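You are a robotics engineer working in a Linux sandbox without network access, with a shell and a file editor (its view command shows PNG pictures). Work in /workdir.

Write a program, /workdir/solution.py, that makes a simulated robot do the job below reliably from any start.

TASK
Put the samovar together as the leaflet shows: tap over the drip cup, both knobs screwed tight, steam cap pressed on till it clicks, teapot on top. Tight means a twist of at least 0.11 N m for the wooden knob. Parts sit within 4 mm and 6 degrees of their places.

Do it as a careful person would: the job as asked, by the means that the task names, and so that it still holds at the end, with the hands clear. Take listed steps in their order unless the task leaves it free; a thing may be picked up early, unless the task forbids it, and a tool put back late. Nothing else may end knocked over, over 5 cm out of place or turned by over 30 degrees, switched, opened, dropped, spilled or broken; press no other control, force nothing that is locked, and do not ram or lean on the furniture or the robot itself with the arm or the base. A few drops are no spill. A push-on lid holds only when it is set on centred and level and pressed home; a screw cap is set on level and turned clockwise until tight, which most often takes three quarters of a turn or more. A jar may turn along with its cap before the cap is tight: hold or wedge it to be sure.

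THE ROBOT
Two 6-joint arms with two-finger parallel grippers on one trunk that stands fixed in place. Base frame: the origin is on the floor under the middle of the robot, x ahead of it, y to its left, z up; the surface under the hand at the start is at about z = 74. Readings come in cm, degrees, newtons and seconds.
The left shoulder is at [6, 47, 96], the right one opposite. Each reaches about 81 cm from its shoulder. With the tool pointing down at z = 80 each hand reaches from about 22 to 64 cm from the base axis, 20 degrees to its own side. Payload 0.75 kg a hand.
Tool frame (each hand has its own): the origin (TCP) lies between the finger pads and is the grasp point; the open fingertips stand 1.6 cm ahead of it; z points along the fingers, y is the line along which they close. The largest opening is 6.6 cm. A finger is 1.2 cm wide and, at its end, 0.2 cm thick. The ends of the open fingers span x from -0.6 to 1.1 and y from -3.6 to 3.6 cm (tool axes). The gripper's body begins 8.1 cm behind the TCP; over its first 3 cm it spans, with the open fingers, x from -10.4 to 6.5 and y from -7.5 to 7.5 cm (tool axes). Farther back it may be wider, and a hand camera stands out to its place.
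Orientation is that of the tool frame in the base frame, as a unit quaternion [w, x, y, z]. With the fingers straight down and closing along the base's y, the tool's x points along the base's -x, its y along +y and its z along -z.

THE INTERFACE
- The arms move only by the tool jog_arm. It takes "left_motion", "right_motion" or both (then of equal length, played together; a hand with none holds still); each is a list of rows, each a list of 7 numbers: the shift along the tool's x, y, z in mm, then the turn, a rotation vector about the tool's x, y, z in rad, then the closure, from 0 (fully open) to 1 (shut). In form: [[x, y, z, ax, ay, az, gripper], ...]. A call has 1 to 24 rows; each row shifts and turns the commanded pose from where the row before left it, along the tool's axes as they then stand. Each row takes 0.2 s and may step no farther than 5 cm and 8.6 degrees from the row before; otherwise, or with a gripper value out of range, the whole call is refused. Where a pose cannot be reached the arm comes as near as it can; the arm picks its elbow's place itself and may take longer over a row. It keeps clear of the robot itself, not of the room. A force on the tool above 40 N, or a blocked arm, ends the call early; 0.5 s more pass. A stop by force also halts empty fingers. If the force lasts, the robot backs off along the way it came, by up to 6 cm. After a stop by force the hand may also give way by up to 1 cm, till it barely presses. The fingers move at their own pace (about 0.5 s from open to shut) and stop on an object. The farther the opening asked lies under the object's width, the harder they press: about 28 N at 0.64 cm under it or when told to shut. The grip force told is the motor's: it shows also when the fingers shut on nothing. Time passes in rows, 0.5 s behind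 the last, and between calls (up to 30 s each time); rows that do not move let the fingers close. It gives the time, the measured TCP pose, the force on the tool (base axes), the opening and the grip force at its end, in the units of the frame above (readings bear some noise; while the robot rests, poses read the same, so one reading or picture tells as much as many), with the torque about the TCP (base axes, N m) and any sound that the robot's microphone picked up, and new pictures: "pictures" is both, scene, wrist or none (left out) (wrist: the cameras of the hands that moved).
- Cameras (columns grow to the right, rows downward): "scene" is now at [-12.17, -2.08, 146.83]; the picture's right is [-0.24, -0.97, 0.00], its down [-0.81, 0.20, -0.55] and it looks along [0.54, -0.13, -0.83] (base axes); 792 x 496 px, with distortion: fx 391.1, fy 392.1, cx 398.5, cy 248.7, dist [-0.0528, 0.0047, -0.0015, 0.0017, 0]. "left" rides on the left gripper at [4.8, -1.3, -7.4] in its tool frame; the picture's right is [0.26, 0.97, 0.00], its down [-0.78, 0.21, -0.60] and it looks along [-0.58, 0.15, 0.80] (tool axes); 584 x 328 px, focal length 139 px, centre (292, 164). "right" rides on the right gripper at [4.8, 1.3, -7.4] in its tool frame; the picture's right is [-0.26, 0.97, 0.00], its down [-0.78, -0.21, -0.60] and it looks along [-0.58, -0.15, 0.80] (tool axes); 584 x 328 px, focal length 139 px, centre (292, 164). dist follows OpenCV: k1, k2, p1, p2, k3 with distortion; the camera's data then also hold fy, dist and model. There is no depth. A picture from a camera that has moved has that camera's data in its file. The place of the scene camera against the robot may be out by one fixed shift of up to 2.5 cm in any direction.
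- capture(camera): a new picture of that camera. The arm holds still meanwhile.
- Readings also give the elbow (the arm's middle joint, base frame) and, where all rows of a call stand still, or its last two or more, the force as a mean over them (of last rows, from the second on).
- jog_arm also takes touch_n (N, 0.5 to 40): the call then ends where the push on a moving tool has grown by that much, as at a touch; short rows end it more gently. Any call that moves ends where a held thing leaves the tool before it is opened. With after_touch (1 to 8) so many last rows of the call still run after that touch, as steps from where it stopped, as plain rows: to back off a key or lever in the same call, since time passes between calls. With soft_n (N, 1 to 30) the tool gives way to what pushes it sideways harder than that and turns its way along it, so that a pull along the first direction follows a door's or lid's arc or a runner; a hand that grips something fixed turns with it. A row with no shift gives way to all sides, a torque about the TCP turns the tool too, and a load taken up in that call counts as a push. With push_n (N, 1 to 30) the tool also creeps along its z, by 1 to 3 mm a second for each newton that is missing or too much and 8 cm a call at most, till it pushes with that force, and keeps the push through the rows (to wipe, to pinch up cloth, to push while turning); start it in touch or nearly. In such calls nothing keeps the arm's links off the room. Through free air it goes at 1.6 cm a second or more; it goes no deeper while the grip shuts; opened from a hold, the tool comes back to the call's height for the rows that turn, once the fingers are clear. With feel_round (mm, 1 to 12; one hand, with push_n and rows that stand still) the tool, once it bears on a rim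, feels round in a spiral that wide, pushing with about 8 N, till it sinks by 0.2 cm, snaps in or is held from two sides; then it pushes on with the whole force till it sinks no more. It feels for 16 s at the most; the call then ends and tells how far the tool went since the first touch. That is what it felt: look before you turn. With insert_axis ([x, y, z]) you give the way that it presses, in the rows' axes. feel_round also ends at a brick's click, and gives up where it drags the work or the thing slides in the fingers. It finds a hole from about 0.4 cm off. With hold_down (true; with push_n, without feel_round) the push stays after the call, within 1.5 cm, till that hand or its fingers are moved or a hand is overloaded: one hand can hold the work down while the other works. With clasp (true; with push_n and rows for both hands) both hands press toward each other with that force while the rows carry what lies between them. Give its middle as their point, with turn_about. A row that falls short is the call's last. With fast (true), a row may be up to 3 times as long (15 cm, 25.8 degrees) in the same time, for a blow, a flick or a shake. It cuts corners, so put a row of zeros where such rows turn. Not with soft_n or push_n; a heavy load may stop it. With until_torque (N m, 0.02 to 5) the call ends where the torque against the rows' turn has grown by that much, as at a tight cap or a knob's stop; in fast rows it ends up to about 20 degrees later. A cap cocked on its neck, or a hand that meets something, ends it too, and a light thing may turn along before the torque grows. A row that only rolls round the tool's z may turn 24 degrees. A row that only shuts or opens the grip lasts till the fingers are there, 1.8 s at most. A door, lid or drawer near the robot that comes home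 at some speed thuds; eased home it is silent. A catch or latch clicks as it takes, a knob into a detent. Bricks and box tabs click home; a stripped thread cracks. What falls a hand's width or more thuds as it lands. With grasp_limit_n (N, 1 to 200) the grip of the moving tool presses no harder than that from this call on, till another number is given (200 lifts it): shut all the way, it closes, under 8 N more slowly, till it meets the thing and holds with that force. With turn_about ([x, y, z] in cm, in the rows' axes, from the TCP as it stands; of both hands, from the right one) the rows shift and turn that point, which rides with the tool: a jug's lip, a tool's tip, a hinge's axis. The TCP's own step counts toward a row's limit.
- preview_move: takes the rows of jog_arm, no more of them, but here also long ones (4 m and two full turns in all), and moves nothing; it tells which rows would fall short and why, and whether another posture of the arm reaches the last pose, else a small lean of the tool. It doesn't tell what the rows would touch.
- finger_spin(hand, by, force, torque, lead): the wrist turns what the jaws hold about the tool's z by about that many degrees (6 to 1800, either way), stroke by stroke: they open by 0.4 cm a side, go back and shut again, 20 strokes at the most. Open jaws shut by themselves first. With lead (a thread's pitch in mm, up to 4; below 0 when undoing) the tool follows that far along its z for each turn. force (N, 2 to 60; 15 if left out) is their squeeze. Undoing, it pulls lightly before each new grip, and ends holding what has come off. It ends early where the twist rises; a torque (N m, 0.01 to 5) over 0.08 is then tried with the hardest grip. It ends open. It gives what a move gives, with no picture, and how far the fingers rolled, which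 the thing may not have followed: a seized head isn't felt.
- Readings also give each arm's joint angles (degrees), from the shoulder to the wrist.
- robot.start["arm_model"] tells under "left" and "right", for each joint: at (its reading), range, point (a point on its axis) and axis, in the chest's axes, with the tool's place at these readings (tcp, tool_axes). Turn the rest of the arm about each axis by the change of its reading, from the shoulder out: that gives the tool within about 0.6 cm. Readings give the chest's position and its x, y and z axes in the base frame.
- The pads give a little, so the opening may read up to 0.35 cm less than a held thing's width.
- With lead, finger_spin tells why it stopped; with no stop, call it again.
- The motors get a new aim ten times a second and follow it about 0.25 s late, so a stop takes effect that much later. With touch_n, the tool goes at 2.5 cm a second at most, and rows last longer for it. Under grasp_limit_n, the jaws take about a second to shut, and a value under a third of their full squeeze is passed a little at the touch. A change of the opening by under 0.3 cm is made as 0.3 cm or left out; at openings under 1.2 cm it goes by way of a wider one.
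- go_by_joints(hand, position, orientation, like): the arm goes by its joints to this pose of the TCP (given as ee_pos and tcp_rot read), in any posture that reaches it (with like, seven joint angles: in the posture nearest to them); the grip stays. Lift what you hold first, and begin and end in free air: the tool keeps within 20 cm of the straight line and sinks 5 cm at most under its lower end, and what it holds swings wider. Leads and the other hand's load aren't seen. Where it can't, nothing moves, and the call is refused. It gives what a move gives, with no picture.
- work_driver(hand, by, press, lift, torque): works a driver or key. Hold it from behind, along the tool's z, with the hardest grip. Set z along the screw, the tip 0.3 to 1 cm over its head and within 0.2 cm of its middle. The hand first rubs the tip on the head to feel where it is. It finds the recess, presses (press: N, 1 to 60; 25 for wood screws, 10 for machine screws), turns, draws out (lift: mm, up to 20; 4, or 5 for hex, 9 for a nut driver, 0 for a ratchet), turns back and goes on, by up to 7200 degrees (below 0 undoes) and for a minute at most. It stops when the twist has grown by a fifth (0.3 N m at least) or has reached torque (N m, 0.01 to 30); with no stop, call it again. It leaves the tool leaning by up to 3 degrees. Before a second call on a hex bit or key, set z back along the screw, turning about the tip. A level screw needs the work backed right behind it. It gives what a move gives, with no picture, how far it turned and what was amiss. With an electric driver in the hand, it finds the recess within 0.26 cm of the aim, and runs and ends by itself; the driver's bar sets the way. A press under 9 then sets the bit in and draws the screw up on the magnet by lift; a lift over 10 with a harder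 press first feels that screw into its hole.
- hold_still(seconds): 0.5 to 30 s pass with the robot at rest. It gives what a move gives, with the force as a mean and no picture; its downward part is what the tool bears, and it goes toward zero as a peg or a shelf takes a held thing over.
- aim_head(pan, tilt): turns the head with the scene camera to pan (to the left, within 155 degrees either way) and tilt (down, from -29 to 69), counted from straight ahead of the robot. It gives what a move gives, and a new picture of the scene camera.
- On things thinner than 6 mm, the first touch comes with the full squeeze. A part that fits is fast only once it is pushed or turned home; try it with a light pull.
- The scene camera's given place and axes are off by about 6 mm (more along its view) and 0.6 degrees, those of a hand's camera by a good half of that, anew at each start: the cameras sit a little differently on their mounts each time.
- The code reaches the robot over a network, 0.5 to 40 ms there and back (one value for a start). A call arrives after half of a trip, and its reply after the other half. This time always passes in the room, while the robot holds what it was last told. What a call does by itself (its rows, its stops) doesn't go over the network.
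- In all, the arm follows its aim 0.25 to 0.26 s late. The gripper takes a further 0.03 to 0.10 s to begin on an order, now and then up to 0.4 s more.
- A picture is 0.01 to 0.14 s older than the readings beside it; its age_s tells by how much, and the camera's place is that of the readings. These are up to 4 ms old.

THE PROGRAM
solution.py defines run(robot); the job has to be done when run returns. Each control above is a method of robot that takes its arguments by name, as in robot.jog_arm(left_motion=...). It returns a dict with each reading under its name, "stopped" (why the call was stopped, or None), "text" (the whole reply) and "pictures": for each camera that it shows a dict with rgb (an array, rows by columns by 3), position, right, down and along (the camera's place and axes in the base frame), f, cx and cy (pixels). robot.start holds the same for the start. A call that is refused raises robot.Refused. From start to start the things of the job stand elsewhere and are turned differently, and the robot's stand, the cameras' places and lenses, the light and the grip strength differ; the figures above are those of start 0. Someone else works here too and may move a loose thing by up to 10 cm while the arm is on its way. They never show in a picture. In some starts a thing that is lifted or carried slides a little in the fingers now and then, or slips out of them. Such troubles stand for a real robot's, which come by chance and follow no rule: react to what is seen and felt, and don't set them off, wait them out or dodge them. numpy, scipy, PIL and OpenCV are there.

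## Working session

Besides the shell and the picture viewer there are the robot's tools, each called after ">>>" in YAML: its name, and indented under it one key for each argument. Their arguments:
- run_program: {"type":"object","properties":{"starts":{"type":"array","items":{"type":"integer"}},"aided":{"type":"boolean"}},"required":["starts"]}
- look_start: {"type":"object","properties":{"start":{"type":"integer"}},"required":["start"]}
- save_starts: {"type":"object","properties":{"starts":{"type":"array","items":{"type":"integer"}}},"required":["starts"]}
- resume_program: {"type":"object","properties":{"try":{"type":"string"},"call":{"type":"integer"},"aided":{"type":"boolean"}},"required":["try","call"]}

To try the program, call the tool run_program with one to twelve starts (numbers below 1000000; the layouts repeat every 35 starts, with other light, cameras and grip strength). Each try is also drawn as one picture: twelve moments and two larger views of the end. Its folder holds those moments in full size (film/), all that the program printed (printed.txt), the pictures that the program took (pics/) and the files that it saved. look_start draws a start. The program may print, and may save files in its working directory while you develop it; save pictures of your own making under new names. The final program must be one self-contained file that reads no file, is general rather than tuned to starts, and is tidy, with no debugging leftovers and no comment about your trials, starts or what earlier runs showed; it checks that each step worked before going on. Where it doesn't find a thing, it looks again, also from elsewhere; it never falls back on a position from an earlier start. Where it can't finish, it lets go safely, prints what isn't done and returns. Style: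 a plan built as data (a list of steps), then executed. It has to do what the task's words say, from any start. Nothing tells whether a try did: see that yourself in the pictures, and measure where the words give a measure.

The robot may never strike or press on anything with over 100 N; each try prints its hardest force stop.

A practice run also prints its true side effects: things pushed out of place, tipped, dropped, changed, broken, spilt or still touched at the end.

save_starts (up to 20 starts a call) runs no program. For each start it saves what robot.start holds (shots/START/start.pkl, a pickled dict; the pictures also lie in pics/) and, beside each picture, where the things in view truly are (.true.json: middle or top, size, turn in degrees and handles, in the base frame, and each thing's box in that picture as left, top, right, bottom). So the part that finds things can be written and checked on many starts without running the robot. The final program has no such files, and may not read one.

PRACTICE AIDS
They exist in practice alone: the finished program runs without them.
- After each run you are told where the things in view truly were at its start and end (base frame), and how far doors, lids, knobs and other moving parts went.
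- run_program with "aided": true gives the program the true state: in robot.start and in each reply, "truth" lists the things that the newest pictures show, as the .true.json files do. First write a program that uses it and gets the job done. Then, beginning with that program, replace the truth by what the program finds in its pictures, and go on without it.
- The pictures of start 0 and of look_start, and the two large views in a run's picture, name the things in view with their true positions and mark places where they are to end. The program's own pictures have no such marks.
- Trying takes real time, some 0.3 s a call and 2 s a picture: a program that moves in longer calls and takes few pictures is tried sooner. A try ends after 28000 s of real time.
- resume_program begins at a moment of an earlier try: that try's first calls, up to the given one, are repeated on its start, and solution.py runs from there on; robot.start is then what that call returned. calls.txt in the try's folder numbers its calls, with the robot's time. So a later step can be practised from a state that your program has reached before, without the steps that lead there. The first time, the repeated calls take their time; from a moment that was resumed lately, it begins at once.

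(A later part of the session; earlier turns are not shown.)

```bash
cd /workdir/dev; cat src/85_planner.py
```

```text
# ---------------------------------------------------------------- planner
# A hold is a hand with one of a part's grips. Costs tell how awkward a hold is; inf where it can't be had.

Leg = namedtuple('Leg', 'cost hand grips grip goal final')
NO_LEG = Leg(np.inf, *[None] * 5)
RELAY_COST = 4.
RELAY_WEIGHTS = {'urn': 3, 'tap key': 2, 'ring lid': 1.5}
HANDOVER_WEIGHTS = {'urn': 5, 'first knob': .8, 'second knob': .8}
MOST_TORQUE = 10.55  # N m with which the shoulder still lifts
STUD_REACH, EASY_REACH = 54., 61.
PLACES = np.random.default_rng(0).uniform((22, -56, -180), (60, 56, 180), (1800, 3))


def reach_costs(hand, tools, rise, opening, load):
    """For an arm that comes straight down to each tool pose."""
    balls, tilts = hand_balls(opening), np.degrees(np.arccos(np.clip(-tools[..., 2, 2], -1, 1)))
    handy = (abs(tools[..., 2, 1]) < .14) & (tilts < 60)
    handy[handy] = (tools[handy][:, 2, :3] @ balls[:, :3].T - balls[:, 3]).min(1, initial=0) + tools[handy][:, 2, 3] > TABLE + .05
    joints = solve(hand, np.array([tools[handy], raised(tools[handy], rise)]))
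    slack = leeway(joints).min(0)
    costs = np.full(tilts.shape, np.inf)
    costs[handy] = (np.where(slack > 3, 2.5 * np.exp(-slack / 7), np.inf) + .5 * (tilts[handy] / 40) ** 2
                    + .2 * (joints[0, :, 3] / 45) ** 2)
    if load > HEAVY:
        excess = torques(hand, joints[0], load)[:, 1] - MOST_TORQUE
        costs[handy] += np.where(excess < 0, 3 * np.exp(excess / .4), np.inf)
    return costs


def room_costs(hand, tools, rise, opening, things):
    """For the open hand that comes straight down to each tool pose among things."""
    joints = solve(hand, np.array([raised(tools, height) for height in np.linspace(0, rise, 3)]))
    points, radii = arm_balls(hand, joints, hand_balls(opening))
    gaps = clearance(points, radii, things, False, 2.5).min(0)
    return np.where((gaps > .1) & (clearance(points[0], radii, []) > .05), 3 * np.exp(-gaps / .6), np.inf)


def swing_costs(hand, tools, others):
    """A slanted hand that rolls far between two poses tilts its load on the way, and a heavy one swings in the fingers."""
    roll = solve(hand, tools)[..., 3::2].sum(-1) - solve(hand, others)[..., 3::2].sum(-1)
    tilts = np.degrees(np.arccos(np.clip(-tools[..., 2, 2], -1, 1)))
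    return np.where(tilts * (1 - np.cos(np.radians(roll) / 2)) > 13, np.inf, 0)


def heavy(name):
    return PARTS[name].grips[0].load > HEAVY


def carrying_costs(name, poses, other):
    """The costs by pose and hold of carrying a part between each pose and the other one."""
    if not heavy(name):
        return np.zeros((len(poses), 1))
    return np.hstack([swing_costs(hand, poses[:, None] @ grips.tools, other @ grips.tools)
                      for hand, grips in itertools.product(HANDS, PARTS[name].grips)])


def holds(name):
    return [(hand, grips, tool) for hand in HANDS for grips in PARTS[name].grips for tool in grips.tools]


def holding_costs(name, poses, things=None, rise=0., most_load=np.inf):
    """The costs by the part's pose, its turn and the hold. Without things, only the reach counts."""
    turned, tables = poses[:, None] @ turn(Z, PARTS[name].turns), []
    for hand, grips in itertools.product(HANDS, PARTS[name].grips):
        tools, height = turned[:, :, None] @ grips.tools, max(rise, grips.rise)
        costs = reach_costs(hand, tools, height, grips.opening, min(grips.load, most_load))
        if things is not None and np.isfinite(costs).any():
            costs[np.isfinite(costs)] += room_costs(hand, tools[np.isfinite(costs)], height, grips.opening, things)
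        tables.append(costs + grips.drawback)
    return np.concatenate(tables, -1)


def seating_costs(name, seat, things):
    costs = holding_costs(name, seat[None], things, STEPS[name].depth + 2.5)[0]
    if STEPS[name].finish == 'screw':
        costs[:, [tool[2, 2] > -.999 for _, _, tool in holds(name)]] = np.inf
    return costs


def cheapest_route(stops, ends):
    """The cost, the first hold and the rows of the cheapest way on from row 0.

    For each place, stops holds the costs by hold, and ends the cost of going from there straight to the seat.
    """
    worth = ends
    for _ in range(3):
        arrivals = stops + RELAY_COST + worth[:, None]
        departures = stops + arrivals[1:].min(0)
        worth = np.minimum(ends, departures.min(1))
    rows = [0]
    while worth[rows[-1]] < ends[rows[-1]]:
        rows.append(1 + arrivals[1:, departures[rows[-1]].argmin()].argmin())
    return worth[0], departures[0].argmin(), rows


def make_leg(name, cost, hold, picks, puts, goal, final):
    """The leg with this hold, turned as suits best at its two ends."""
    hand, grips, tool = holds(name)[hold]
    first, last = (PARTS[name].turns[costs[:, hold].argmin()] for costs in (picks, puts))
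    return Leg(cost, hand, grips, turn(Z, first) @ tool, goal @ turn(Z, last - first), final)


def slid(start, end, shares):
    step = between(start, end) * [1, 1, 0, 0, 0, 1]
    return np.array([nudge(start, step * share) for share in shares])


def gaps_to(name, poses, things, enough=4.):
    """How near a part would come to things in each of these poses."""
    balls = shape_balls(PARTS[name].shape)
    return clearance(apply(poses, balls[:, :3]), balls[:, 3], things, False, enough)


def stacked(name, site):
    """Where a part ends if the foot stands at site."""
    step = STEPS[name]
    return site if step.onto is None else stacked(step.onto, site) @ shift(step.seat)


class Planner(Surveyor):
    """Chooses where the samovar is built, and how each part gets there."""

    def __init__(self, robot):
        super().__init__(robot)
        self.site, self.done = None, []

    def loose(self):
        return [name for name in STEPS if name not in self.done]

    def seat(self, name):
        """Where a part is to end, reckoned from what is in place under it."""
        step = STEPS[name]
        if step.onto is None:
            return self.site
        return (self.belief.pose(step.onto) if step.onto in self.done else self.seat(step.onto)) @ shift(step.seat)

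    def foot_astray(self):
        """Whether the foot, set up but not yet under the urn, has left its site."""
        if 'foot' not in self.done or 'urn' in self.belief.riders('foot'):
            return False
        moved = between(self.site, self.belief.pose('foot'))
        return 'foot' not in self.known or norm(moved[:2]) > 2 or abs(moved[5]) > np.radians(10)

    def standing_costs(self, name, poses):
        """A part's base has to be on the table, and the rest of it had better be over it."""
        points = shape_balls(PARTS[name].shape)[:, :3]
        base, whole = (apply(poses, some[cv2.convexHull(np.float32(some[:, :2]), returnPoints=False)[:, 0]])
                       for some in (points[points[:, 1] > -6.5], points))
        firm, ahead = self.table_margins(base) > 1, whole[..., 0].min(-1) - PLATFORM_FRONT
        costs = .4 * np.maximum(-self.table_margins(whole), 0) + np.maximum(2 - ahead, 0)
        return np.where(firm & (ahead > 1), costs, np.inf)

    def sliding_costs(self, name, goals, room):
        """What it takes to slide a part to each goal and to clear so much room round it."""
        paths = np.array([slid(self.belief.pose(name), goal, np.linspace(.1, 1, 8)) for goal in goals])
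        costs = self.standing_costs(name, paths[:, 2:]).max(1)
        costs[norm(goals - self.belief.pose(name), axis=(1, 2)) < .01] = 0
        for other, (shape, pose) in zip(self.known, self.things()):
            if other not in (name, *self.belief.riders(name)):
                swept = gaps_to(name, paths, [(shape, pose)]).min(1) < 1.5
                covered = norm(goals[:, :2, 3] - pose[:2, 3], axis=1) < room + shape.radius
                weight = RELAY_WEIGHTS.get(other, 1) if other in self.loose() else 20
                costs += RELAY_COST * weight * (swept | covered & (other not in ('ash pan', 'grate', 'urn', 'leaflet'))) * (shape is not KNOB)
        return costs

    def building_cost(self, site, picks):
        """What it takes to bring all parts onto a foot at this site."""
        cost, things = 0, self.things(STEPS) + [(FOOT, site)]
        for name in self.loose()[1:]:
            puts = seating_costs(name, stacked(name, site), things).min(0)
            own_side = np.repeat(np.isfinite(picks[name]).reshape(2, -1).any(1), len(puts) // 2)
            relay = RELAY_COST * (RELAY_WEIGHTS.get(name, 1) + ~own_side * HANDOVER_WEIGHTS.get(name, .2)) + min(picks[name].min(), 5)
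            cost += (np.minimum(picks[name], relay) + puts).min()
            things = things + [(PARTS[name].shape, stacked(name, site))]
            if np.isinf(cost):
                break
        return cost

    def pair_knobs(self, site):
        """Give each knob the stud on its side."""
        knobs = [step.part for step in PLAN if step.finish == 'screw' and step.part in self.loose()]
        sides = np.array([(self.belief.pose(name)[1, 3], stacked(name, site)[1, 3]) for name in knobs])
        if len(knobs) == 2 and np.diff(sides, axis=0).prod() < 0:
            self.belief.swap(*knobs)

    def choose_site(self):
        """Choose the place for the foot at which all can be done with the least ado. False: it stands there."""
        start = self.belief.pose('foot')
        grid = np.array(list(itertools.product(np.arange(27, 52.), np.arange(-24, 25., 2), range(-165, 166, 15))))
        sites = np.vstack([start[None], placed_at(grid + [0, 0, heading(start[:3, 0])], UPRIGHT)])
        shoulders = np.array([SHOULDERS[hand][:2] for hand in HANDS])
        reaches = norm(apply(sites, np.c_[STUDS + [SOCKET], [0] * 3])[..., None, :2] - shoulders, axis=-1).min(-1)
        effort = np.r_[0, 5 + norm(grid[:, :2] - start[:2, 3], axis=1) / 10 + abs(grid[:, 2]) / 9]
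        effort += np.exp((reaches - STUD_REACH - [0, 0, 4]) / .7).sum(1)
        guess = self.standing_costs('foot', sites)
        for name in self.loose()[1:]:
            shoulder = shoulders[norm(shoulders - self.belief.pose(name)[:2, 3], axis=1).argmin()]
            excess = norm(sites[:, :2, 3] - shoulder, axis=1) - EASY_REACH + 4 * (name == 'urn')
            guess += np.clip(excess / 2, 0, RELAY_COST) * RELAY_WEIGHTS.get(name, 1)
        best = np.union1d(np.argsort(effort + guess)[:400], 0)
        guess[best] -= self.standing_costs('foot', sites[best]).clip(0, 99)
        effort[best] += self.sliding_costs('foot', sites[best], 13)
        self.pair_knobs(start)
        picks = {name: holding_costs(name, self.lifting_place(name)[None], self.things(STEPS))[0].min(0) for name in STEPS}
        costs = {}
        for k in [0, *best[np.argsort((effort + guess)[best])][:60]]:
            if len(costs) < 14 or np.isinf(min(costs.values())):
                costs[k] = effort[k] + self.building_cost(sites[k], picks)
        if np.isinf(min(costs.values())):
            raise Trouble('no place on the table is fit to build on')
        self.site = sites[min(costs, key=costs.get)]
        self.pair_knobs(self.site)
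        return min(costs, key=costs.get) > 0

    def lifting_place(self, name):
        """Where a part is best lifted from: where it stands or, for a heavy one that is too far out, a place nearby."""
        start = self.belief.pose(name)
        if not heavy(name):
            return start
        steps = np.array([(0, 0, 0)] + list(itertools.product(range(-12, 1, 2), range(-8, 9, 2), [0])))
        goals = np.array([shift(step) @ start for step in steps])
        costs = holding_costs(name, goals).min((1, 2))
        costs[1:] += 2 + norm(steps[1:], axis=1) / 10 + self.sliding_costs(name, goals[1:], -np.inf)
        return goals[costs.argmin()]

    def spots(self, name):
        """Free places on the table for a part, upright or no farther from that than it is now, and what speaks against each."""
        pose = self.belief.pose(name)
        poses = placed_at(PLACES, UPRIGHT)
        for k, rest in enumerate(rest for rest in PARTS[name].rests + PARTS[name].falls if 0 < lean(rest) < lean(pose) + 10):
            poses[k::3] = placed_at(PLACES[k::3], rest)
        margins = self.table_margins(apply(poses, shape_balls(PARTS[name].shape)[:, :3]))
        gaps = gaps_to(name, poses, self.things([name]), 8)
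        costs = 2 * np.exp(-gaps / 3) + 3 * np.exp(-margins / 7) + norm(poses[:, :3, 3] - pose[:3, 3], axis=1) / 150
        free = np.flatnonzero(np.minimum(gaps, margins) > 2)[:400]
        return poses[free], costs[free]

    def next_leg(self, name, without=(), keep_clear=()):
        """The first leg of the cheapest way to a part's seat.

        The last leg is planned for the time when the part's turn comes, and starts outside keep_clear.
        """
        earlier = list(itertools.takewhile(lambda other: other != name, self.loose()))
        built = [(PARTS[other].shape, self.seat(other)) for other in earlier]
        now, then = self.things([name, *without]), self.things([name, *without, *earlier]) + built
        puts = seating_costs(name, self.seat(name), self.things(self.loose()) + built if earlier else now)

        def last_legs(poses, costs):
            gaps = gaps_to(name, poses, built + list(keep_clear))[:, None]
            crowding = np.where(gaps > 1.2, 3 * np.exp((1.2 - gaps) / .7), np.inf)
            return costs.min(1) + carrying_costs(name, poses, self.seat(name)) + puts.min(0) + crowding

        start = self.belief.pose(name)[None]
        picks = holding_costs(name, start, then)
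        direct = last_legs(start, picks).min()
        last = make_leg(name, direct, last_legs(start, picks).argmin(), picks[0], puts, self.seat(name), True)
        if direct < RELAY_COST + puts.min() + 2 or np.isinf(puts.min()):
            return last if np.isfinite(direct) else NO_LEG
        spots, drawbacks = self.spots(name)
        spots, drawbacks = np.vstack([start, spots]), np.r_[0, drawbacks]
        stops = holding_costs(name, spots) + drawbacks[:, None, None] / 2
        ends, unsure, rows = last_legs(spots, stops).min(1), set(range(len(spots))), [0]
        swings = carrying_costs(name, spots, start)
        while unsure & set(rows):
            for row in unsure & set(rows):
                stops[row] = holding_costs(name, spots[row, None], now)[0] + drawbacks[row] / 2
                ends[row] = last_legs(spots[row, None], holding_costs(name, spots[row, None], then) + drawbacks[row] / 2).min()
                unsure.remove(row)
            cost, hold, rows = cheapest_route(stops.min(1) + swings, ends)
        if len(rows) > 1:
            return make_leg(name, cost, hold, stops[0], stops[rows[1]], spots[rows[1]], False)
        return last if np.isfinite(direct) else NO_LEG

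    def slide_leg(self, name, goal, without=()):
        """The leg that slides a part as far toward a goal as one grip allows."""
        start, around = self.belief.pose(name), self.things([name, *without])
        for share in (1, .7, .5, .3):
            path = slid(start, goal, np.linspace(0, share, 5))
            worst = holding_costs(name, path, around, most_load=HEAVY).max(0)
            if worst.min() < 6:
                break
        return make_leg(name, worst.min(), worst.min(0).argmin(), worst, worst, path[-1], share == 1)

    def leg_aside(self, name, leg):
        """The leg to a free place on the table for a part that is in the hand."""
        spots, costs = self.spots(name)
        tools = spots @ leg.grip
        costs += reach_costs(leg.hand, tools, leg.grips.rise, leg.grips.opening, leg.grips.load)
        if heavy(name):
            costs += swing_costs(leg.hand, tools, self.arms[leg.hand].tool)
        near = np.isfinite(costs)
        if near.any():
            costs[near] += room_costs(leg.hand, tools[near], leg.grips.rise, leg.grips.opening, self.things([name]))
        if np.isinf(costs.min(initial=np.inf)):
            raise Trouble(f'no room to put the {name} down')
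        return leg._replace(goal=spots[costs.argmin()], final=False)

    def blocker(self, name, plan):
        """A loose part that has to go before plan(without) finds a leg for this one, if there is any."""
        here = self.belief.pose(name)[:3, 3]
        others = sorted(set(self.loose()) - {name, 'foot'},
                        key=lambda other: norm(self.belief.pose(other)[:3, 3] - here) - PARTS[other].shape.radius)
        for count, other in enumerate(others[:4], 1):
            if np.isfinite(plan(others[:count]).cost):
                return other
        return None
```

```bash
cd /workdir/dev; cat src/82_survey.py src/88_approach.py
```

```text
# ---------------------------------------------------------------- survey

# Places of the tool, pointing down, and the headings in which the left hand looks from them; the right one
# takes their mirror images. The second lot serves only while a part is missing.
VANTAGES = [[(31, 22, 100, -90), (40, 32, 101, 0)], [(32, 16, 100, 90), (50, 22, 102, -100), (44, 20, 102, 120), (28, 4, 101, 0)]]
RESTING_ARM = Shape(50, [], [(0, 0, 17, 0, 50)])


class Surveyor(Rig):
    """Moves the arms through free air, and finds the parts and the table's edges."""

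    def __init__(self, robot):
        super().__init__(robot)
        self.table = np.zeros((0, 2))

    def missing(self):
        return [name for name in PARTS if name not in self.known and name != 'leaflet']

    def park(self, hand):
        if abs(self.arms[hand].joints - PARKED[hand]).max() > 5:
            self.go_alone(hand, PARKED[hand])

    def overlook(self, name=None):
        """Look with the head, with both arms out of its view."""
        for hand in HANDS:
            self.park(hand)
        return self.look('scene', name)

    def go(self, hand, joints):
        """Bring an arm to these readings on a clear path, with the other arm parked."""
        other = HANDS[hand == 'left']
        self.park(other)
        self.go_alone(hand, joints, [(RESTING_ARM, shift(20, SHOULDERS[other][1], 100))])

    def go_alone(self, hand, joints, extra=()):
        arm, balls, errors = self.arms[hand], hand_balls(self.reply[hand + '_width']), self.belief.flaws[hand][LASTING]
        held = [name for name in self.belief.riders(hand) if name in self.known]
        for name in held:
            own = shape_balls(PARTS[name].shape)
            balls = np.vstack([balls, np.c_[apply(inv(arm.tool) @ self.belief.pose(name), own[:, :3]), own[:, 3]]])
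        route = Route(hand, arm.joints + errors, joints + errors, balls, self.things(held) + list(extra))
        way = held and route.safe_way(lambda tools: self.risk(held[0], tools)) or route.short_way()
        if not way:
            raise Trouble(f'no clear path for the {hand} arm')
        arm.travel([stretch - errors for stretch in way])

    def table_margins(self, points):
        """How far inside the table's edges, and ahead of the platform, each set of points lies."""
        margins = points[..., 0].min(-1) - PLATFORM_FRONT
        for corner, (x, y) in zip(self.table, unit(np.roll(self.table, -1, 0) - self.table)):
            margins = np.minimum(margins, (points @ [-y, x, 0]).min(-1) - corner @ [-y, x])
        return margins

    def risk(self, name, tools):
        """How bad a fall of the held part would be from each tool pose: from high up, near the table's edge, onto something."""
        shape, places = PARTS[name].shape, (tools @ self.belief.offsets[name])[..., None, :3, 3]
        heights = (places[..., 0, 2] - TABLE).clip(0)
        onto_things = clearance(places * [1, 1, 0] + Z * (TABLE + 2), np.array([min(shape.radius, 8)]), self.things([name]), False) < 1
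        return 1 + heights / 4 + 8 * np.exp(-self.table_margins(places).clip(-5) / (4 + heights / 3)) + 2 * onto_things

    def wake(self):
        """Bring the arms out of the head's view, and turn it to the table."""
        for hand in HANDS:
            self.calibrate(hand, self.robot.start['pictures'][hand])
            self.arms[hand].jump(PARKED[hand])
        head = Picture(self.call('aim_head', pan=0, tilt=50)['pictures']['scene'])
        self.belief.enter('scene camera', head.pose, spread(1.3, 1.3, .6, .6))

    def note_leaflet(self, picture):
        picture.pose = self.belief.pose(picture.camera)
        pose = locate_leaflet(picture, tones(picture))
        if pose is not None:
            self.belief.enter('leaflet', pose, spread(1, .1, .1, 2))
            self.known = ['leaflet'] + [name for name in self.known if name != 'leaflet']

    def note_table(self, picture):
        picture.pose = self.belief.pose(picture.camera)
        points = np.vstack([self.table, table_points(picture, tones(picture))])
        self.table = cv2.convexHull(points.astype(np.float32))[:, 0].astype(float)

    def scan(self, picture):
        self.study(picture)
        for name in self.missing():
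            self.find(picture, name)

    def survey(self):
        """Look with the head, then with the hands, till every part is found."""
        first = not len(self.table)
        for hand in HANDS:
            self.park(hand)
        pictures = [self.picture('scene')]
        if first:
            self.note_leaflet(pictures[0])
        self.scan(pictures[0])
        for places, hand in itertools.product(VANTAGES, HANDS):
            side = np.sign(SHOULDERS[hand][1])
            for x, y, z, yaw in places:
                joints = solve(hand, shift(x, y * side, z) @ turn(Z, yaw * side) @ DOWN)
                wanted = self.missing() or first and places is VANTAGES[0]
                if wanted and clearance(*arm_balls(hand, joints, hand_balls(WIDEST)), self.things()) > 3:
                    self.go(hand, joints)
                    pictures.append(self.picture(hand))
                    self.scan(pictures[-1])
                    self.note_table(pictures[-1])
        if first:
            self.note_leaflet(pictures[0])
            self.note_table(pictures[0])
        if self.missing():
            raise Trouble('not found: ' + ', '.join(self.missing()))
# ---------------------------------------------------------------- approach

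POKES = np.array([(0, 0)] * 2 + [turn(Z, angle)[:2, 0] * .27 for angle in (0, 180, 60, 240, 120, 300)]
                 + [turn(Z, angle)[:2, 0] * .48 for angle in range(30, 390, 60)])
THREAD, PITCH = .6, .1  # cm that a knob goes down while it is screwed on, and in one turn
SUNK = .11  # cm by which a knob on its stud lies lower than on the stud's tip


class Approach:
    """A held part on its way down into a seat that is depth deep, at a place in the frame of what it goes onto."""

    def __init__(self, rig, hand, name, onto, place, depth):
        self.rig, self.belief, self.arm = rig, rig.belief, rig.arms[hand]
        self.name, self.onto, self.place, self.depth = name, onto, place, depth

    @property
    def goal(self):
        return self.belief.pose(self.onto) @ self.place

    @property
    def height(self):
        return self.belief.pose(self.name)[2, 3] - self.goal[2, 3]

    def tool(self, height, aside=(0, 0)):
        """The tool's pose that has the part so high over its goal."""
        return shift(aside, height) @ self.goal @ inv(self.belief.offsets[self.name])

    def settle(self, tool, across, up):
        self.arm.settle(tool, self.belief.offsets[self.name][:3, 3], across, up)
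        say('  settled', between(self.goal, self.belief.pose(self.name)) * [1, 1, 1, 57, 57, 57], true_gap(self.rig, self.name))  #dev

    def watch(self, creep):
        """Look; on the way to a seat, insist that both the part and the foot are where they are believed."""
        shows = self.rig.watch(self.arm.hand, self.name, creep)
        if self.onto and not shows:
            raise Trouble(f'the {self.name} does not hang as it was taken')
        if self.onto and self.rig.foot_astray():
            raise Trouble('the foot has moved')

    def hover(self):
        self.arm.glide(self.tool(self.depth + 1))
        self.watch(.03)

    def aim(self, aside=(0, 0), across=.07):
        """Come to where a dip leads to the seat's mouth, or so far aside from it."""
        start = self.arm.before_dip(self.tool(self.depth - .12, aside), .62)
        self.arm.glide(start)
        self.settle(start, across, .2)

    def poke(self, aside):
        """Let the part down till it is just inside the seat, or on its rim."""
        self.aim(aside)
        self.arm.dip(self.height - self.depth + .5)
        say('  poke', aside, between(self.goal, self.belief.pose(self.name)) * [1, 1, 1, 57, 57, 57], true_gap(self.rig, self.name))  #dev

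    def find_mouth(self):
        """Poke round about till the part sinks past the rim; returns how far aside that was."""
        for count, aside in enumerate(POKES):
            if count % 3 == 0:
                self.hover()
            self.poke(aside)
            say(f'  sunk {self.depth - self.height:.2f}')  #dev
            if self.depth - self.height > min(.33, .55 * self.depth):
                return aside
        raise Trouble(f'the {self.name} does not go in')

    def insert(self):
        """Lower the part till it is nearly home; a ledge on the way is taken as a second mouth."""
        for _ in range(2):
            aside = self.find_mouth()
            for _ in range(int(2.5 * self.depth)):
                if self.height > .85:
                    self.arm.glide(self.tool(max(self.height - .7, .5), aside), free=False)
            if self.height < 1:
                return
            self.depth = self.height
        raise Trouble(f'the {self.name} sticks')

    def set_down(self, height, centred):
        """Bring the part to so high over its goal; where its seat will not centre it, the arm has to."""
        if self.depth:
            self.insert()
        else:
            self.hover()
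            self.aim(across=.3)
        if self.onto and PARTS[self.name].shape.radius > SMALL:
            self.watch(.03)
            if lean(inv(self.goal) @ self.belief.pose(self.name)) > 6 or self.height > 1.2:
                raise Trouble(f'the {self.name} has caught on its seat')
        if centred:
            self.settle(self.tool(height), .07, .1)
        else:
            self.arm.dip(self.height - height, resistance=3)

    def hooked(self):
        """Whether the lid comes along when the knob is lifted a little; if so, both are set down again."""
        lid, down = self.belief.pose(self.onto), self.arm.tool
        self.arm.glide(raised(down, .9), free=False)
        picture = self.rig.picture(self.arm.hand)
        lifted = refine(picture, LID, raised(lid, .2), lid, spread(.2, .4, 3, 2), self.rig.things([self.onto]))[0]
        say('  hooked?', ((lifted - lid) @ self.place)[2, 3], self.arm.tool[2, 3] - down[2, 3], true_gap(self.rig, self.onto))  #dev
        if ((lifted - lid) @ self.place)[2, 3] < .35:
            return False
        self.arm.glide(raised(down, -.1), free=False)
        return True

    def catch_thread(self):
        """Set a knob on its stud. It is on if it sinks deeper than it did beside the hole, or if it holds the lid."""
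        self.hover()
        sideways, outward = unit(self.arm.tool[:2, 1]), self.goal[:2, 3] - self.belief.pose(self.onto)[:2, 3]
        self.poke(np.copysign(.6, sideways @ outward) * sideways)
        self.belief.gauge(self.name, self.onto, self.belief.pose(self.name)[:3, 3], Z, self.depth - self.height, .02)
        on_tip = self.arm.joints
        for aside in POKES:
            if self.hooked():
                return
            self.hover()
            self.poke(aside)
            say(f'  sunk {self.belief.tool(self.arm.hand, on_tip)[0][2, 3] - self.arm.tool[2, 3]:.2f}')  #dev
            if self.belief.tool(self.arm.hand, on_tip)[0][2, 3] - self.arm.tool[2, 3] > SUNK:
                return
        raise Trouble(f'the {self.name} does not find its stud')
```

```bash
cd /workdir/dev; cat src/90_hands.py
```

```text
# ---------------------------------------------------------------- handling

ON_TABLE, HELD_BY = spread(50, .03, .2, 500), spread(.2, 50, 500, 500)
RELEASE_HEIGHTS = {'drop': .35, 'rest': .25, 'centre': .25, 'stand': -.15}  # cm over the seat
STROKE = 170.  # degrees that the wrist rolls either way
FREE_TURN, MOST_TURN = 1950, 2900  # degrees
RISING, TIGHT = .04, .155  # N m beyond the wrist's friction
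LEAN_PER_TWIST = 1.8  # cm for a N m
SCREW_PUSH = .25  # cm by which the hand aims under the knob while it turns it
HARDEST_PRESS = 28.  # N
UNPRESSED = .3  # cm that a cap stands over its seat before it snaps on
SHUT = .12  # cm of opening under which the fingers are empty


class Worker(Planner):
    """Picks parts up, carries them and sets them down, looking before each touch."""

    def __init__(self, robot):
        super().__init__(robot)
        self.held = None

    def forget(self, name):
        """Give up what is believed of a part, so that it is searched for anew; one that bears others stays under them."""
        if not self.belief.riders(name):
            self.belief.hang(name, None)
            self.known = [other for other in self.known if other != name]

    def rest_on_seat(self, name):
        """Take it as known that a part is down on its seat, however it is turned."""
        step = STEPS[name]
        seat = raised(self.seat(name), THREAD * (step.finish == 'screw'))
        seat = seat @ turn(Z, turn_from(seat, self.belief.pose(name)))
        self.belief.pin(name, step.onto, seat, spread(50 if step.finish == 'centre' else .15, .05, 1, 500))

    def lose(self, name):
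        """A part has left the fingers: it lies in its seat if it was just over that, else who knows where."""
        step = STEPS[name]
        offset = (self.belief.pose(name) - self.seat(name))[:3, 3] if step.onto in self.done else np.full(3, np.inf)
        if norm(offset[:2]) < 1.5 and offset[2] < step.depth + 1:
            self.belief.hang(name, step.onto)
            self.belief.loosen(name, spread(.4, 3, 5, 3))
            self.rest_on_seat(name)
        else:
            self.belief.hang(name, None)
            self.forget(name)

    def confirm(self, hand, name):
        """Look whether a part that has left the fingers lies where it is believed; in doubt, with the head too."""
        if self.look(hand, name) is False and not self.belief.riders(name):
            say('UNCONFIRMED', name)  #dev
            if not self.overlook(name):
                self.forget(name)
                raise Trouble(f'the {name} is not where it was left')

    def check(self, hand, name):
        """Look, and insist that a part on the table is about where it was believed."""
        before = self.belief.pose(name)
        if not self.look(hand, name) and not self.belief.parents[name]:
            self.forget(name)
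            raise Trouble(f'the {name} does not show where it was')
        moved = between(before, self.belief.pose(name))
        if norm(moved[:2]) > 2 or norm(moved[3:]) > .2:
            raise Trouble(f'the {name} has moved')

    def grasp(self, name, leg):
        arm, grips, belief = self.arms[leg.hand], leg.grips, self.belief

        def tool(height=0.):
            return raised(belief.pose(name) @ leg.grip, height)

        if self.missing():
            raise Trouble('lost sight of ' + ', '.join(self.missing()))
        arm.set_fingers(grips.opening)
        self.go(leg.hand, belief.readings_for(leg.hand, tool(grips.rise + 1)))
        self.check(leg.hand, name)
        arm.glide(tool(grips.rise - 2))
        self.check(leg.hand, name)
        arm.settle(tool(grips.rise - 2), PAD, across=.13, up=.3)
        arm.glide(tool(.1))
        arm.settle(tool(), PAD, across=.15, tries=6)
        say('  pick', name, leg.hand, 'miss', between(arm.tool, tool()), arm.joints, true_gap(self, name))  #dev
        arm.bear(0)
        self.handled.add(name)
        width = arm.set_fingers(0)
        say('  width', width)  #dev
        if not max(grips.width - .6, SHUT) < width < grips.width + 1:
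            self.forget(name)
            raise Trouble(f'the fingers missed the {name}')
        belief.hang(name, leg.hand)
        belief.loosen(name, spread(.15, .1, 1.5, 1.5))

    def drag(self, name, leg):
        """Turn a part on its seat, or slide it on the table, bearing some of its weight."""
        arm, belief, under = self.arms[leg.hand], self.belief, self.belief.parents[name]
        place = inv(belief.pose(under)) @ leg.goal
        self.grasp(name, leg)
        leg = leg._replace(goal=belief.pose(under) @ place)
        arm.bear(min(leg.grips.load, 2 if under else HEAVY))
        for share in (0, .8, .5):
            behind = (arm.aim - arm.aims_for(arm.joints)) * [1, 0, 0, 1, 0, 1] * share
            step = between(belief.pose(name), leg.goal)
            count = int(max(norm(step[:2]), 15 * abs(step[5])) / .6) + 2
            poses = slid(belief.pose(name), leg.goal, np.arange(1, count + 1) / count) @ inv(belief.offsets[name])
            for piece in np.array_split(poses, count // 12 + 1):
                arm.send(arm.aims_for(np.array([belief.readings_for(leg.hand, pose) for pose in piece])) + behind)
                say('  drag', between(leg.goal, belief.pose(name)) * [1, 1, 1, 57, 57, 57], self.reply[leg.hand + '_width'], self.reply[leg.hand + '_contact_force'])  #dev
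        belief.loosen(name, spread(.1, .1, 1, 2) if under else spread(.4, .2, 1, 6))
        if under == 'urn':
            belief.loosen(under, spread(.05, .02, .2, 6))
        self.let_go(name, leg, under)
        if under:
            self.rest_on_seat(name)
        self.look(leg.hand, name)
        say('  dragged', between(leg.goal, belief.pose(name)) * [1, 1, 1, 57, 57, 57], true_gap(self, name))  #dev

    def lift(self, name, leg):
        arm, belief = self.arms[leg.hand], self.belief
        lifted = raised(arm.tool, 3)
        belief.loads[leg.hand] = leg.grips.load
        arm.bear(leg.grips.load)
        for _ in range(3):
            if arm.tool[2, 3] < lifted[2, 3] - .7:
                arm.glide(lifted)
        self.held = name, leg
        point = apply(belief.pose(name) @ leg.grip, PAD[None])[0]
        belief.gauge(name, leg.hand, point, arm.tool[:3, 1], (arm.tool[:3, 3] - point) @ arm.tool[:3, 1], .04)
        if PARTS[name].turns != ANY_TURN:
            squared = belief.turn_doubt(name, leg.hand) < (20 if PARTS[name].shape is KEY else 4.5)
            belief.loosen(name, spin(belief.pose(name), 20 if squared else 8))
            if squared:
                belief.align(name, leg.hand, arm.tool @ inv(leg.grip), .8)
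        self.watch(leg.hand, name, 0)
        say('  in hand', between(inv(leg.grip), belief.offsets[name]) * [1, 1, 1, 57, 57, 57], true_gap(self, name))  #dev

    def fasten(self, name):
        """Take it as known that a part is fixed on its seat."""
        self.held = None
        self.belief.enter(name, shift(STEPS[name].seat), spread(.02, .04, .2, .1), STEPS[name].onto)

    def screw(self, name, leg, free_turn):
        """Turn a knob on its stud: by whole strokes for free_turn degrees, then little by little till it is tight.

        Each new grip is centred on the stud. The twist would turn the lid along, so the hand leans the other way as it grows.
        """
        arm, lid = self.arms[leg.hand], self.belief.pose(STEPS[name].onto)
        self.fasten(name)
        self.belief.loosen(STEPS[name].onto, spread(.1, .02, .2, 20))
        self.belief.loosen('urn', spread(.05, .02, .2, 4))
        arm.bear(0)
        toward = inv(jacobian(chain(leg.hand, arm.joints)))[:5, :3]
        against = unit(np.cross(Z, arm.tool[:3, 3] - lid[:3, 3]))
        stud = np.r_[arm.tool[:2, 3], min(arm.tool[2, 3], (self.seat(name) @ leg.grip)[2, 3] + THREAD - .2)]
        easy, turned, twists, twist = arm.aim[:5], 0, [], 0
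        while twist < TIGHT:
            if turned > MOST_TURN:
                self.belief.hang(name, leg.hand)
                self.held = name, leg
                raise Trouble(f'the {name} does not get tight')
            if arm.aim[5] > STROKE - (60 if twist > RISING else 5):
                arm.send(np.r_[easy, arm.aim[5] - 7 * twist][None])
                place = arm.tool[:3, 3] if twist > RISING else stud - Z * PITCH * turned / 360
                arm.set_fingers(leg.grips.width + 1)
                arm.roll(-STROKE)
                say('  sprang', arm.tool[:3, 3] - place)  #dev
                easy = easy + .7 * toward @ (place - arm.tool[:3, 3])
                arm.settle(shift(place - arm.tool[:3, 3]) @ arm.tool, across=.17, up=.3)
                if arm.set_fingers(0) < leg.grips.width - .6:
                    self.forget(name)
                    raise Trouble(f'the {name} has come off its stud')
            step = min(STROKE - arm.aim[5], 3 if twist > RISING else max(free_turn - turned, 6))
            pushing = easy + toward @ (against * LEAN_PER_TWIST * twist * (twist > RISING) - Z * SCREW_PUSH)
            if step > 6:
                arm.roll(arm.aim[5] + step, pushing, until_torque=2 * TIGHT)
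            else:
                arm.roll(arm.aim[5] + step, pushing)
            turned += step
            easy = easy + toward @ against * ((stud - arm.tool[:3, 3]) @ against) * min(step / 60, .4)
            twists.append(self.reply[leg.hand + '_wrist_torque'][2])
            twist = np.mean(twists[-3:]) - min(np.median(twists), .05)
            if twist > RISING or step > 6: say(f'  TURN {turned:.0f} {twists[-1]} {twist:.3f}', self.reply[leg.hand + '_contact_force'], arm.tool[:3, 3] - self.belief.pose(name)[:3, 3], self.reply[leg.hand + '_width'])  #dev
        self.fastened.append(name)

    def press(self, name, hand):
        """Push a cap down with the tips of the shut fingers, harder and harder, till a snap is heard."""
        arm, snaps = self.arms[hand], self.snaps
        self.look(hand)
        arm.set_fingers(0)
        tip = np.array([.18 - np.clip(3 * arm.tool[2, 0], -.5, .5), 0, 1.6])
        top = self.seat(name)[:3, 3] + Z * (PARTS[name].shape.height + UNPRESSED)
        start = arm.before_dip(shift(top - apply(arm.tool, tip[None])[0]) @ arm.tool, .62)
        arm.glide(start)
        arm.settle(start, tip, .1, .2)
        arm.dip(1.5, resistance=4)
        touching = arm.joints
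        for push in np.arange(8, 1.6 * HARDEST_PRESS, 2):
            if self.snaps == snaps and arm.upthrust < HARDEST_PRESS:
                arm.bear(-push, touching)
                say('  press', arm.upthrust, arm.tool[2, 3], self.reply[hand + '_contact_force'], apply(arm.tool, tip[None])[0] - top)  #dev
        arm.bear(0, touching)
        arm.glide(raised(arm.tool, 3), free=False)
        arm.set_fingers(PARTS[name].grips[0].opening)
        self.belief.loosen('urn', spread(.05, .02, .2, 2))
        if self.snaps == snaps:
            raise Trouble(f'the {name} does not click')

    def let_go(self, name, leg, onto):
        arm, belief = self.arms[leg.hand], self.belief
        self.held = None
        if belief.parents[name] == leg.hand:
            belief.hang(name, onto)
            belief.loosen(name, spread(.2, .15, 2, 1))
        else:
            belief.pin(name, leg.hand, shift((arm.tool @ inv(leg.grip) - belief.pose(name))[:3, 3]) @ belief.pose(name), HELD_BY)
        if onto is None:
            belief.pin(name, None, leg.goal, ON_TABLE)
        belief.loads[leg.hand] = 0
        arm.bear(0)
        arm.set_fingers(min(self.reply[leg.hand + '_width'] + 1.1, leg.grips.opening))
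        say('  opened', between(belief.pose(name) @ leg.grip, arm.tool) * [1, 1, 1, 57, 57, 57])  #dev
        arm.glide(raised(arm.tool, leg.grips.rise), pace=.5, free=False)

    def deliver(self, name, leg):
        """Take the held part to the leg's end, and leave it there."""
        belief, snaps = self.belief, self.snaps
        step = STEPS[name] if leg.final else Step(name, None, None, 0., 'stand')
        place, thread = inv(belief.pose(step.onto)) @ leg.goal, THREAD * (step.finish == 'screw')
        approach = Approach(self, leg.hand, name, step.onto, raised(place, thread), step.depth - thread)
        self.go(leg.hand, belief.readings_for(leg.hand, approach.tool(step.depth + 2.5)))
        approach.watch(.1)
        if step.finish == 'screw':
            approach.catch_thread()
            self.screw(name, leg, FREE_TURN)
        elif step.finish == 'press':
            approach.insert()
        else:
            approach.set_down(RELEASE_HEIGHTS[step.finish], step.finish == 'centre')
        say('  down', between(approach.goal, belief.pose(name)) * [1, 1, 1, 57, 57, 57])  #dev
        felt_home = leg.final and name not in self.fastened and approach.height < .5
        self.let_go(name, leg, step.onto)
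        if felt_home and PARTS[name].shape.radius < SMALL:
            self.rest_on_seat(name)
        if step.finish == 'press':
            if self.snaps == snaps:
                self.press(name, leg.hand)
            self.fasten(name)
            self.fastened.append(name)
        self.confirm(leg.hand, step.onto if name in self.fastened else name)
        say('  placed', name, between(approach.goal, belief.pose(name)) * [1, 1, 1, 57, 57, 57], true_gap(self, name))  #dev

    def screw_on(self, name, leg):
        """Finish a knob that was left on its stud."""
        self.grasp(name, leg)
        self.screw(name, leg, 0)
        self.let_go(name, leg, STEPS[name].onto)
        self.look(leg.hand, STEPS[name].onto)

    def carry(self, name, leg):
        """Take a part along one leg of its way. A wide one will hide its seat, so that is looked at first."""
        say('LEG', name, leg.hand, f'cost {leg.cost:.1f}', leg.final, self.belief.pose(name)[:3, 3].round(), '->', leg.goal[:3, 3].round(), f'yaw {heading(leg.goal[:3, 0]):.0f} lean {lean(leg.goal):.0f} tilt {180 - lean(leg.goal @ leg.grip):.0f}')  #dev
        onto = STEPS[name].onto if leg.final else None
        place = inv(self.belief.pose(onto)) @ leg.goal
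        if onto and PARTS[name].shape.radius > 6 and not self.belief.parents[name]:
            self.go(leg.hand, self.belief.readings_for(leg.hand, raised(leg.goal @ leg.grip, STEPS[name].depth + 1)))
            self.look(leg.hand)
        if onto and self.foot_astray():
            raise Trouble('the foot has moved')
        self.grasp(name, leg)
        self.lift(name, leg)
        self.deliver(name, leg._replace(goal=self.belief.pose(onto) @ place))

    def recover(self):
        """After trouble: get both hands empty and clear of all things."""
        for hand, arm in self.arms.items():
            name, leg = self.held if self.held and self.held[1].hand == hand else (None, None)
            width, lost = self.reply[hand + '_width'], []
            if name and width < max(leg.grips.width - .6, SHUT):
                name = self.held = None
            if not name:
                lost = [part for part in PARTS if self.belief.parents.get(part) == hand]
                for part in lost:
                    self.lose(part)
                self.belief.loads[hand] = arm.load = 0
                if arm.closure == 1:
                    arm.set_fingers(min(width + 1.5, WIDEST))
            if clearance(*arm_balls(hand, arm.joints, hand_balls(width)), self.things()) < 2 or arm.adrift:
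                arm.glide(raised(arm.tool, 6), free=False)
            if name:
                self.deliver(name, self.leg_aside(name, leg))
            for part in set(lost) & set(self.known):
                self.confirm(hand, part)
```

```bash
cd /workdir/dev; cat src/95_job.py devhooks.py
```

```text
# ---------------------------------------------------------------- the job

TRIES = 10
ELBOW_ROOM = Shape(20, [], [(0, 0, 13, 0, 20)])


class Builder(Worker):
    """Carries out the steps of the plan."""

    def unblock(self, name, plan, keep_clear, depth):
        """Move aside a part that leaves plan no room for this one. False: there is none."""
        other = self.blocker(name, plan) if depth < 2 else None
        if other:
            self.stage(other, keep_clear + [(ELBOW_ROOM, shift(self.belief.pose(name)[:2, 3], TABLE))], depth + 1)
        return bool(other)

    def stage(self, name, keep_clear, depth=0, insist=True):
        """Move a part till it can be taken straight to its seat when its turn comes; returns that last leg."""
        def plan(without=()):
            return self.next_leg(name, without, keep_clear)

        for _ in range(6):
            leg = plan()
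            if leg.final or np.isinf(leg.cost) and not insist:
                return leg
            if np.isfinite(leg.cost):
                self.carry(name, leg)
            elif not np.allclose(self.lifting_place(name), self.belief.pose(name)):
                self.slide(name, self.lifting_place(name), keep_clear, depth)
            elif not self.unblock(name, plan, keep_clear, depth):
                break
        raise Trouble(f'no way leads the {name} to its seat')

    def stage_all(self, name, path, keep_clear):
        """Clear a part's path, and make sure that it will put no other part out of reach."""
        for other in self.loose():
            pose = self.belief.pose(other)
            if other not in (name, 'foot'):
                in_the_way = gaps_to(name, path, [(PARTS[other].shape, pose)]).min() < 1.2
                self.stage(other, keep_clear, insist=in_the_way or name != 'foot')

    def slide(self, name, goal, keep_clear=(), depth=0):
        def plan(without=()):
            return self.slide_leg(name, goal, without)

        path = slid(self.belief.pose(name), goal, np.linspace(0, 1, 16))
        keep_clear = list(keep_clear) + [(PARTS[name].shape, pose) for pose in path]
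        if depth == 0:
            self.stage_all(name, path, keep_clear)
        for _ in range(4):
            leg = plan()
            if np.isfinite(leg.cost):
                say('SLIDE', name, leg.hand, f'cost {leg.cost:.1f}', leg.final, self.belief.pose(name)[:3, 3], f'yaw {heading(self.belief.pose(name)[:3, 0]):.0f} ->', leg.goal[:3, 3], f'yaw {heading(leg.goal[:3, 0]):.0f} tilt {180 - lean(leg.goal @ leg.grip):.0f}')  #dev
                return self.drag(name, leg)
            if not self.unblock(name, plan, keep_clear, depth):
                break
        raise Trouble(f'no room to take hold of the {name}')

    def set_up(self, name):
        """Slide the foot till it stands where both hands can build on it."""
        for _ in range(7):
            if not self.choose_site():
                return self.done.append(name)
            self.slide(name, self.site)
        raise Trouble(f'the {name} does not follow')

    def bring(self, name):
        if name in self.twins and PARTS[name].turns == ONE_WAY:
            self.overlook()
        if name == 'urn':
            self.stage_all(name, self.seat(name)[None], [])
        on_its_stud = STEPS[name].finish == 'screw' and self.belief.parents[name] == STEPS[name].onto
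        (self.screw_on if on_its_stud else self.carry)(name, self.stage(name, []))

    def seated(self, name, strictness):
        """Whether a part is down on its seat, however it is turned."""
        step = STEPS[name]
        if self.belief.parents[name] != step.onto or step.finish in ('screw', 'press'):
            return name in self.fastened
        unsure = PARTS[name].turns == ONE_WAY and self.belief.turn_doubt(name, step.onto) > 1.3
        say('  yaw doubt', name, self.belief.turn_doubt(name, step.onto))  #dev
        if step.finish == 'centre' or unsure:
            self.overlook()
        offset = inv(self.seat(name)) @ self.belief.pose(name)
        say('  misfit', name, between(np.eye(4), offset) * [1, 1, 1, 57, 57, 57], true_gap(self, name))  #dev
        room = .4 * max(strictness, .7) if step.finish == 'centre' else 1.2
        if (offset[2, 3] > .45 or lean(offset) > 4.5 or norm(offset[:2, 3]) > room) and not self.belief.riders(name):
            return False
        self.rest_on_seat(name)
        return True

    def askew(self, name):
        """By how many degrees a seated part is turned from how it ought to be."""
        turns, turned = PARTS[name].turns, turn_from(self.seat(name), self.belief.pose(name))
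        return 0 if turns == ANY_TURN else min(wrap(turned - np.array(turns)), key=abs)

    def put(self, name):
        """Bring a part to its seat, and set it right there, to within a share of what the task allows. False: it was so."""
        self.done = [other for other in self.done if other != name]
        for count, strictness in enumerate((.55, .55, .65, .8, 1)):
            if not self.seated(name, strictness):
                self.bring(name)
            elif abs(self.askew(name)) > 6 * strictness:
                self.slide(name, self.belief.pose(name) @ turn(Z, -self.askew(name)), depth=2)
            else:
                if PARTS[name].turns == ANY_TURN:
                    self.belief.offsets[name] = self.belief.offsets[name] @ turn(Z, -heading(self.belief.offsets[name][:3, 0]))
                self.done.append(name)
                return count > 0
        raise Trouble(f'the {name} does not sit well')

    def do(self, step):
        if self.missing():
            self.survey()
        if self.foot_astray():
            self.done.remove('foot')
        if 'foot' not in self.done:
            self.set_up('foot')
        if step.onto:
            self.put(step.part)
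        for _ in range(4):
            if not any([self.put(name) for name in step.disturbs]):
                return
        raise Trouble('setting one part right keeps turning another')

    def attempt(self, step):
        """Carry out a step, mending what goes wrong on the way. False: it can't be done."""
        for tries in range(TRIES):
            try:
                if tries:
                    self.recover()
                checkpoint(self, step)  #dev
                self.do(step)
                return True
            except Trouble as trouble:
                say('TROUBLE', trouble)  #dev
                print(f'{step.part}: {trouble}')
        return False

    def withdraw(self):
        """End with both hands empty and parked; what can't be put aside is lowered till it touches, and let go."""
        for tries in range(TRIES):
            try:
                if self.held and tries > 2:
                    (name, leg), self.held = self.held, None
                    self.arms[leg.hand].dip(self.belief.pose(name)[2, 3] - TABLE)
                self.recover()
                for hand in HANDS:
                    self.park(hand)
                return
            except Trouble as trouble:
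                print(f'withdrawing: {trouble}')


def run(robot):
    builder = Builder(robot)
    builder.wake()
    for step in PLAN:
        if not builder.attempt(step):
            break
    builder.withdraw()
    undone = builder.loose()
    print('Not done: ' + ', '.join(undone) if undone else 'The samovar is put together.')
import pickle,sys,traceback
np.set_printoptions(precision=2,suppress=True,linewidth=200)
LOG=[];VIEWS=[];TRUTH={}
TN={'samovar foot':'foot','ash pan':'ash pan','iron grate':'grate','samovar urn':'urn','tap key':'tap key','ring lid':'ring lid','wooden knob':'knob','steam cap':'steam cap','samovar crown':'crown','small teapot':'teapot','small teapot lid':'teapot lid','key block':'key block'}
TOFF={'foot':[0,5.9,0],'urn':[0,3.8,0],'teapot':[-.1,0,0]}
TH={'foot':6.2,'ash pan':2,'grate':2.8,'urn':17.8,'tap key':6.3,'ring lid':3.4,'knob':3.6,'steam cap':2.1,'crown':4.5,'teapot':7.9,'teapot lid':3.3,'key block':2.2}
def say(*a):
    with open('say.txt','a') as f: print(f'[{len(LOG)}]',*a,file=f)
def tpose(t):
    n=TN[t['name']]
    if t['tilt']>45: return shift(t['centre'])@turn(Z,t['yaw'])@turn(Y,t['tilt'])@shift(0,0,-TH[n]/2)
    return shift(t['centre'])@turn(Z,t['yaw'])@shift(TOFF.get(n,[0,0,0]))@shift(0,0,-TH[n]/2)
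def record(rig,control,arguments):
    r=rig.reply;LOG.append((control,arguments if control!='jog_arm' else None,{**{k:v for k,v in r.items() if k!='arm_model'},'aims':{h:a.aim for h,a in getattr(rig,'arms',{}).items()}}))
    if r['stopped']: say('STOPPED',control,r['stopped'])
    for l in r['text'].split('\n'):
        if 'sound' in l or 'hear' in l or 'microphone' in l: say('SOUND',l)
def record_shot(rig,shot):
    rig.reply={**rig.reply,**shot};record(rig,'capture',None)
def true_of(rig,name):
    n='knob' if 'knob' in name else name
    c=[t for t in rig.reply.get('truth',[]) if TN.get(t['name'])==n]
    if c: return min(c,key=lambda t:norm(tpose(t)[:3,3]-rig.belief.pose(name)[:3,3]))
def overlay(p,shape,pose,n=300,screens=()):
    half=max(shape.radius,shape.height/2)*1.15+.8
    c=pose[:3,3]+pose[:3,2]*shape.height*.6;o=p.pose[:3,3]
    z=unit(c-o);d=norm(c-o);x=unit(np.cross(p.pose[:3,1],z));y=np.cross(z,x)
    u=np.linspace(-half,half,n);U,V=np.meshgrid(u,u)
    im=cv2.remap(p.rgb,p.project(c+U[...,None]*x+V[...,None]*y).astype(np.float32),None,cv2.INTER_CUBIC)
    im=np.clip(255*(np.maximum(im,0)/255)**.75,0,255).astype(np.uint8)
    P,px,nr,ti=placed_marks(p,shape,pose,screens)
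    if len(P):
        off,pl=edge_offsets(p,px,nr,ti,1.5,.7)
        for Q,a,b in zip(P-o,off,pl):
            uv=(np.array([Q@x,Q@y])/(Q@z)*d/half+1)*(n-1)/2
            cv2.circle(im,tuple(np.rint(np.clip(uv,-999,999)*4).astype(int)),5,(0,0,255) if b>.3 and abs(a)<.7 else (255,0,0),-1,cv2.LINE_AA,2)
    return im
def trace_spot(rig,picture,camera,name,shape,screens,pose,step,share,seen,count,surprise,good):
    t=true_of(rig,name) if name not in HANDS else None
    d=norm(pose[:3,3]-picture.pose[:3,3])
    say('    spot',name.ljust(11),'ok ' if good else 'BAD',f'd{d:.0f} sh{share:.2f} n{seen}/{count} sur{surprise:.1f}',step[:3],np.degrees(step[3:]).round(1),'' if t is None else f"true-fit {tpose(t)[:3,3]-pose[:3,3]} yaw {wrap(t['yaw']-heading(pose[:3,0])):.0f} tilt {t['tilt']}")
    VIEWS.append((len(LOG),name,camera,picture.pose.copy(),pose.copy(),[(n,rig.belief.pose(n)) for n in rig.known if n!=name],good,share))
def dump():
    pickle.dump((LOG,VIEWS),open('log.pkl','wb'))
def true_gap(w,name):
    t=true_of(w,name)
    if not t: return ''
    return f"TRUE z {t['foot_top_z']} c {t['centre']} tilt {t['tilt']} yaw {t['yaw']} belief-err {w.belief.pose(name)[:3,3]-tpose(t)[:3,3]}"
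def checkpoint(w,step):
    say('STEP',step.part,'t',w.reply['time'])
    st={k:v for k,v in w.__dict__.items() if k not in ('robot','arms','reply')}
    arms={h:{k:v for k,v in a.__dict__.items() if k not in ('call','belief')} for h,a in w.arms.items()}
    with open(f'ck{len(LOG)}.pkl','wb') as f: pickle.dump(({**st,'belief':w.belief.__dict__,'held':None},arms,step.part),f)
def restore(robot,path):
    st,arms,part=pickle.loads(path);w=Builder.__new__(Builder);w.__dict__.update(st);w.belief=Belief.__new__(Belief);w.belief.__dict__.update(st['belief'])
    w.__dict__.setdefault('handled',set(PARTS))
    w.robot,w.reply=robot,robot.start;w.arms={h:Arm(h,w.call,w.belief) for h in HANDS}
    for h in HANDS: w.arms[h].__dict__.update(arms[h])
    return w,part
```

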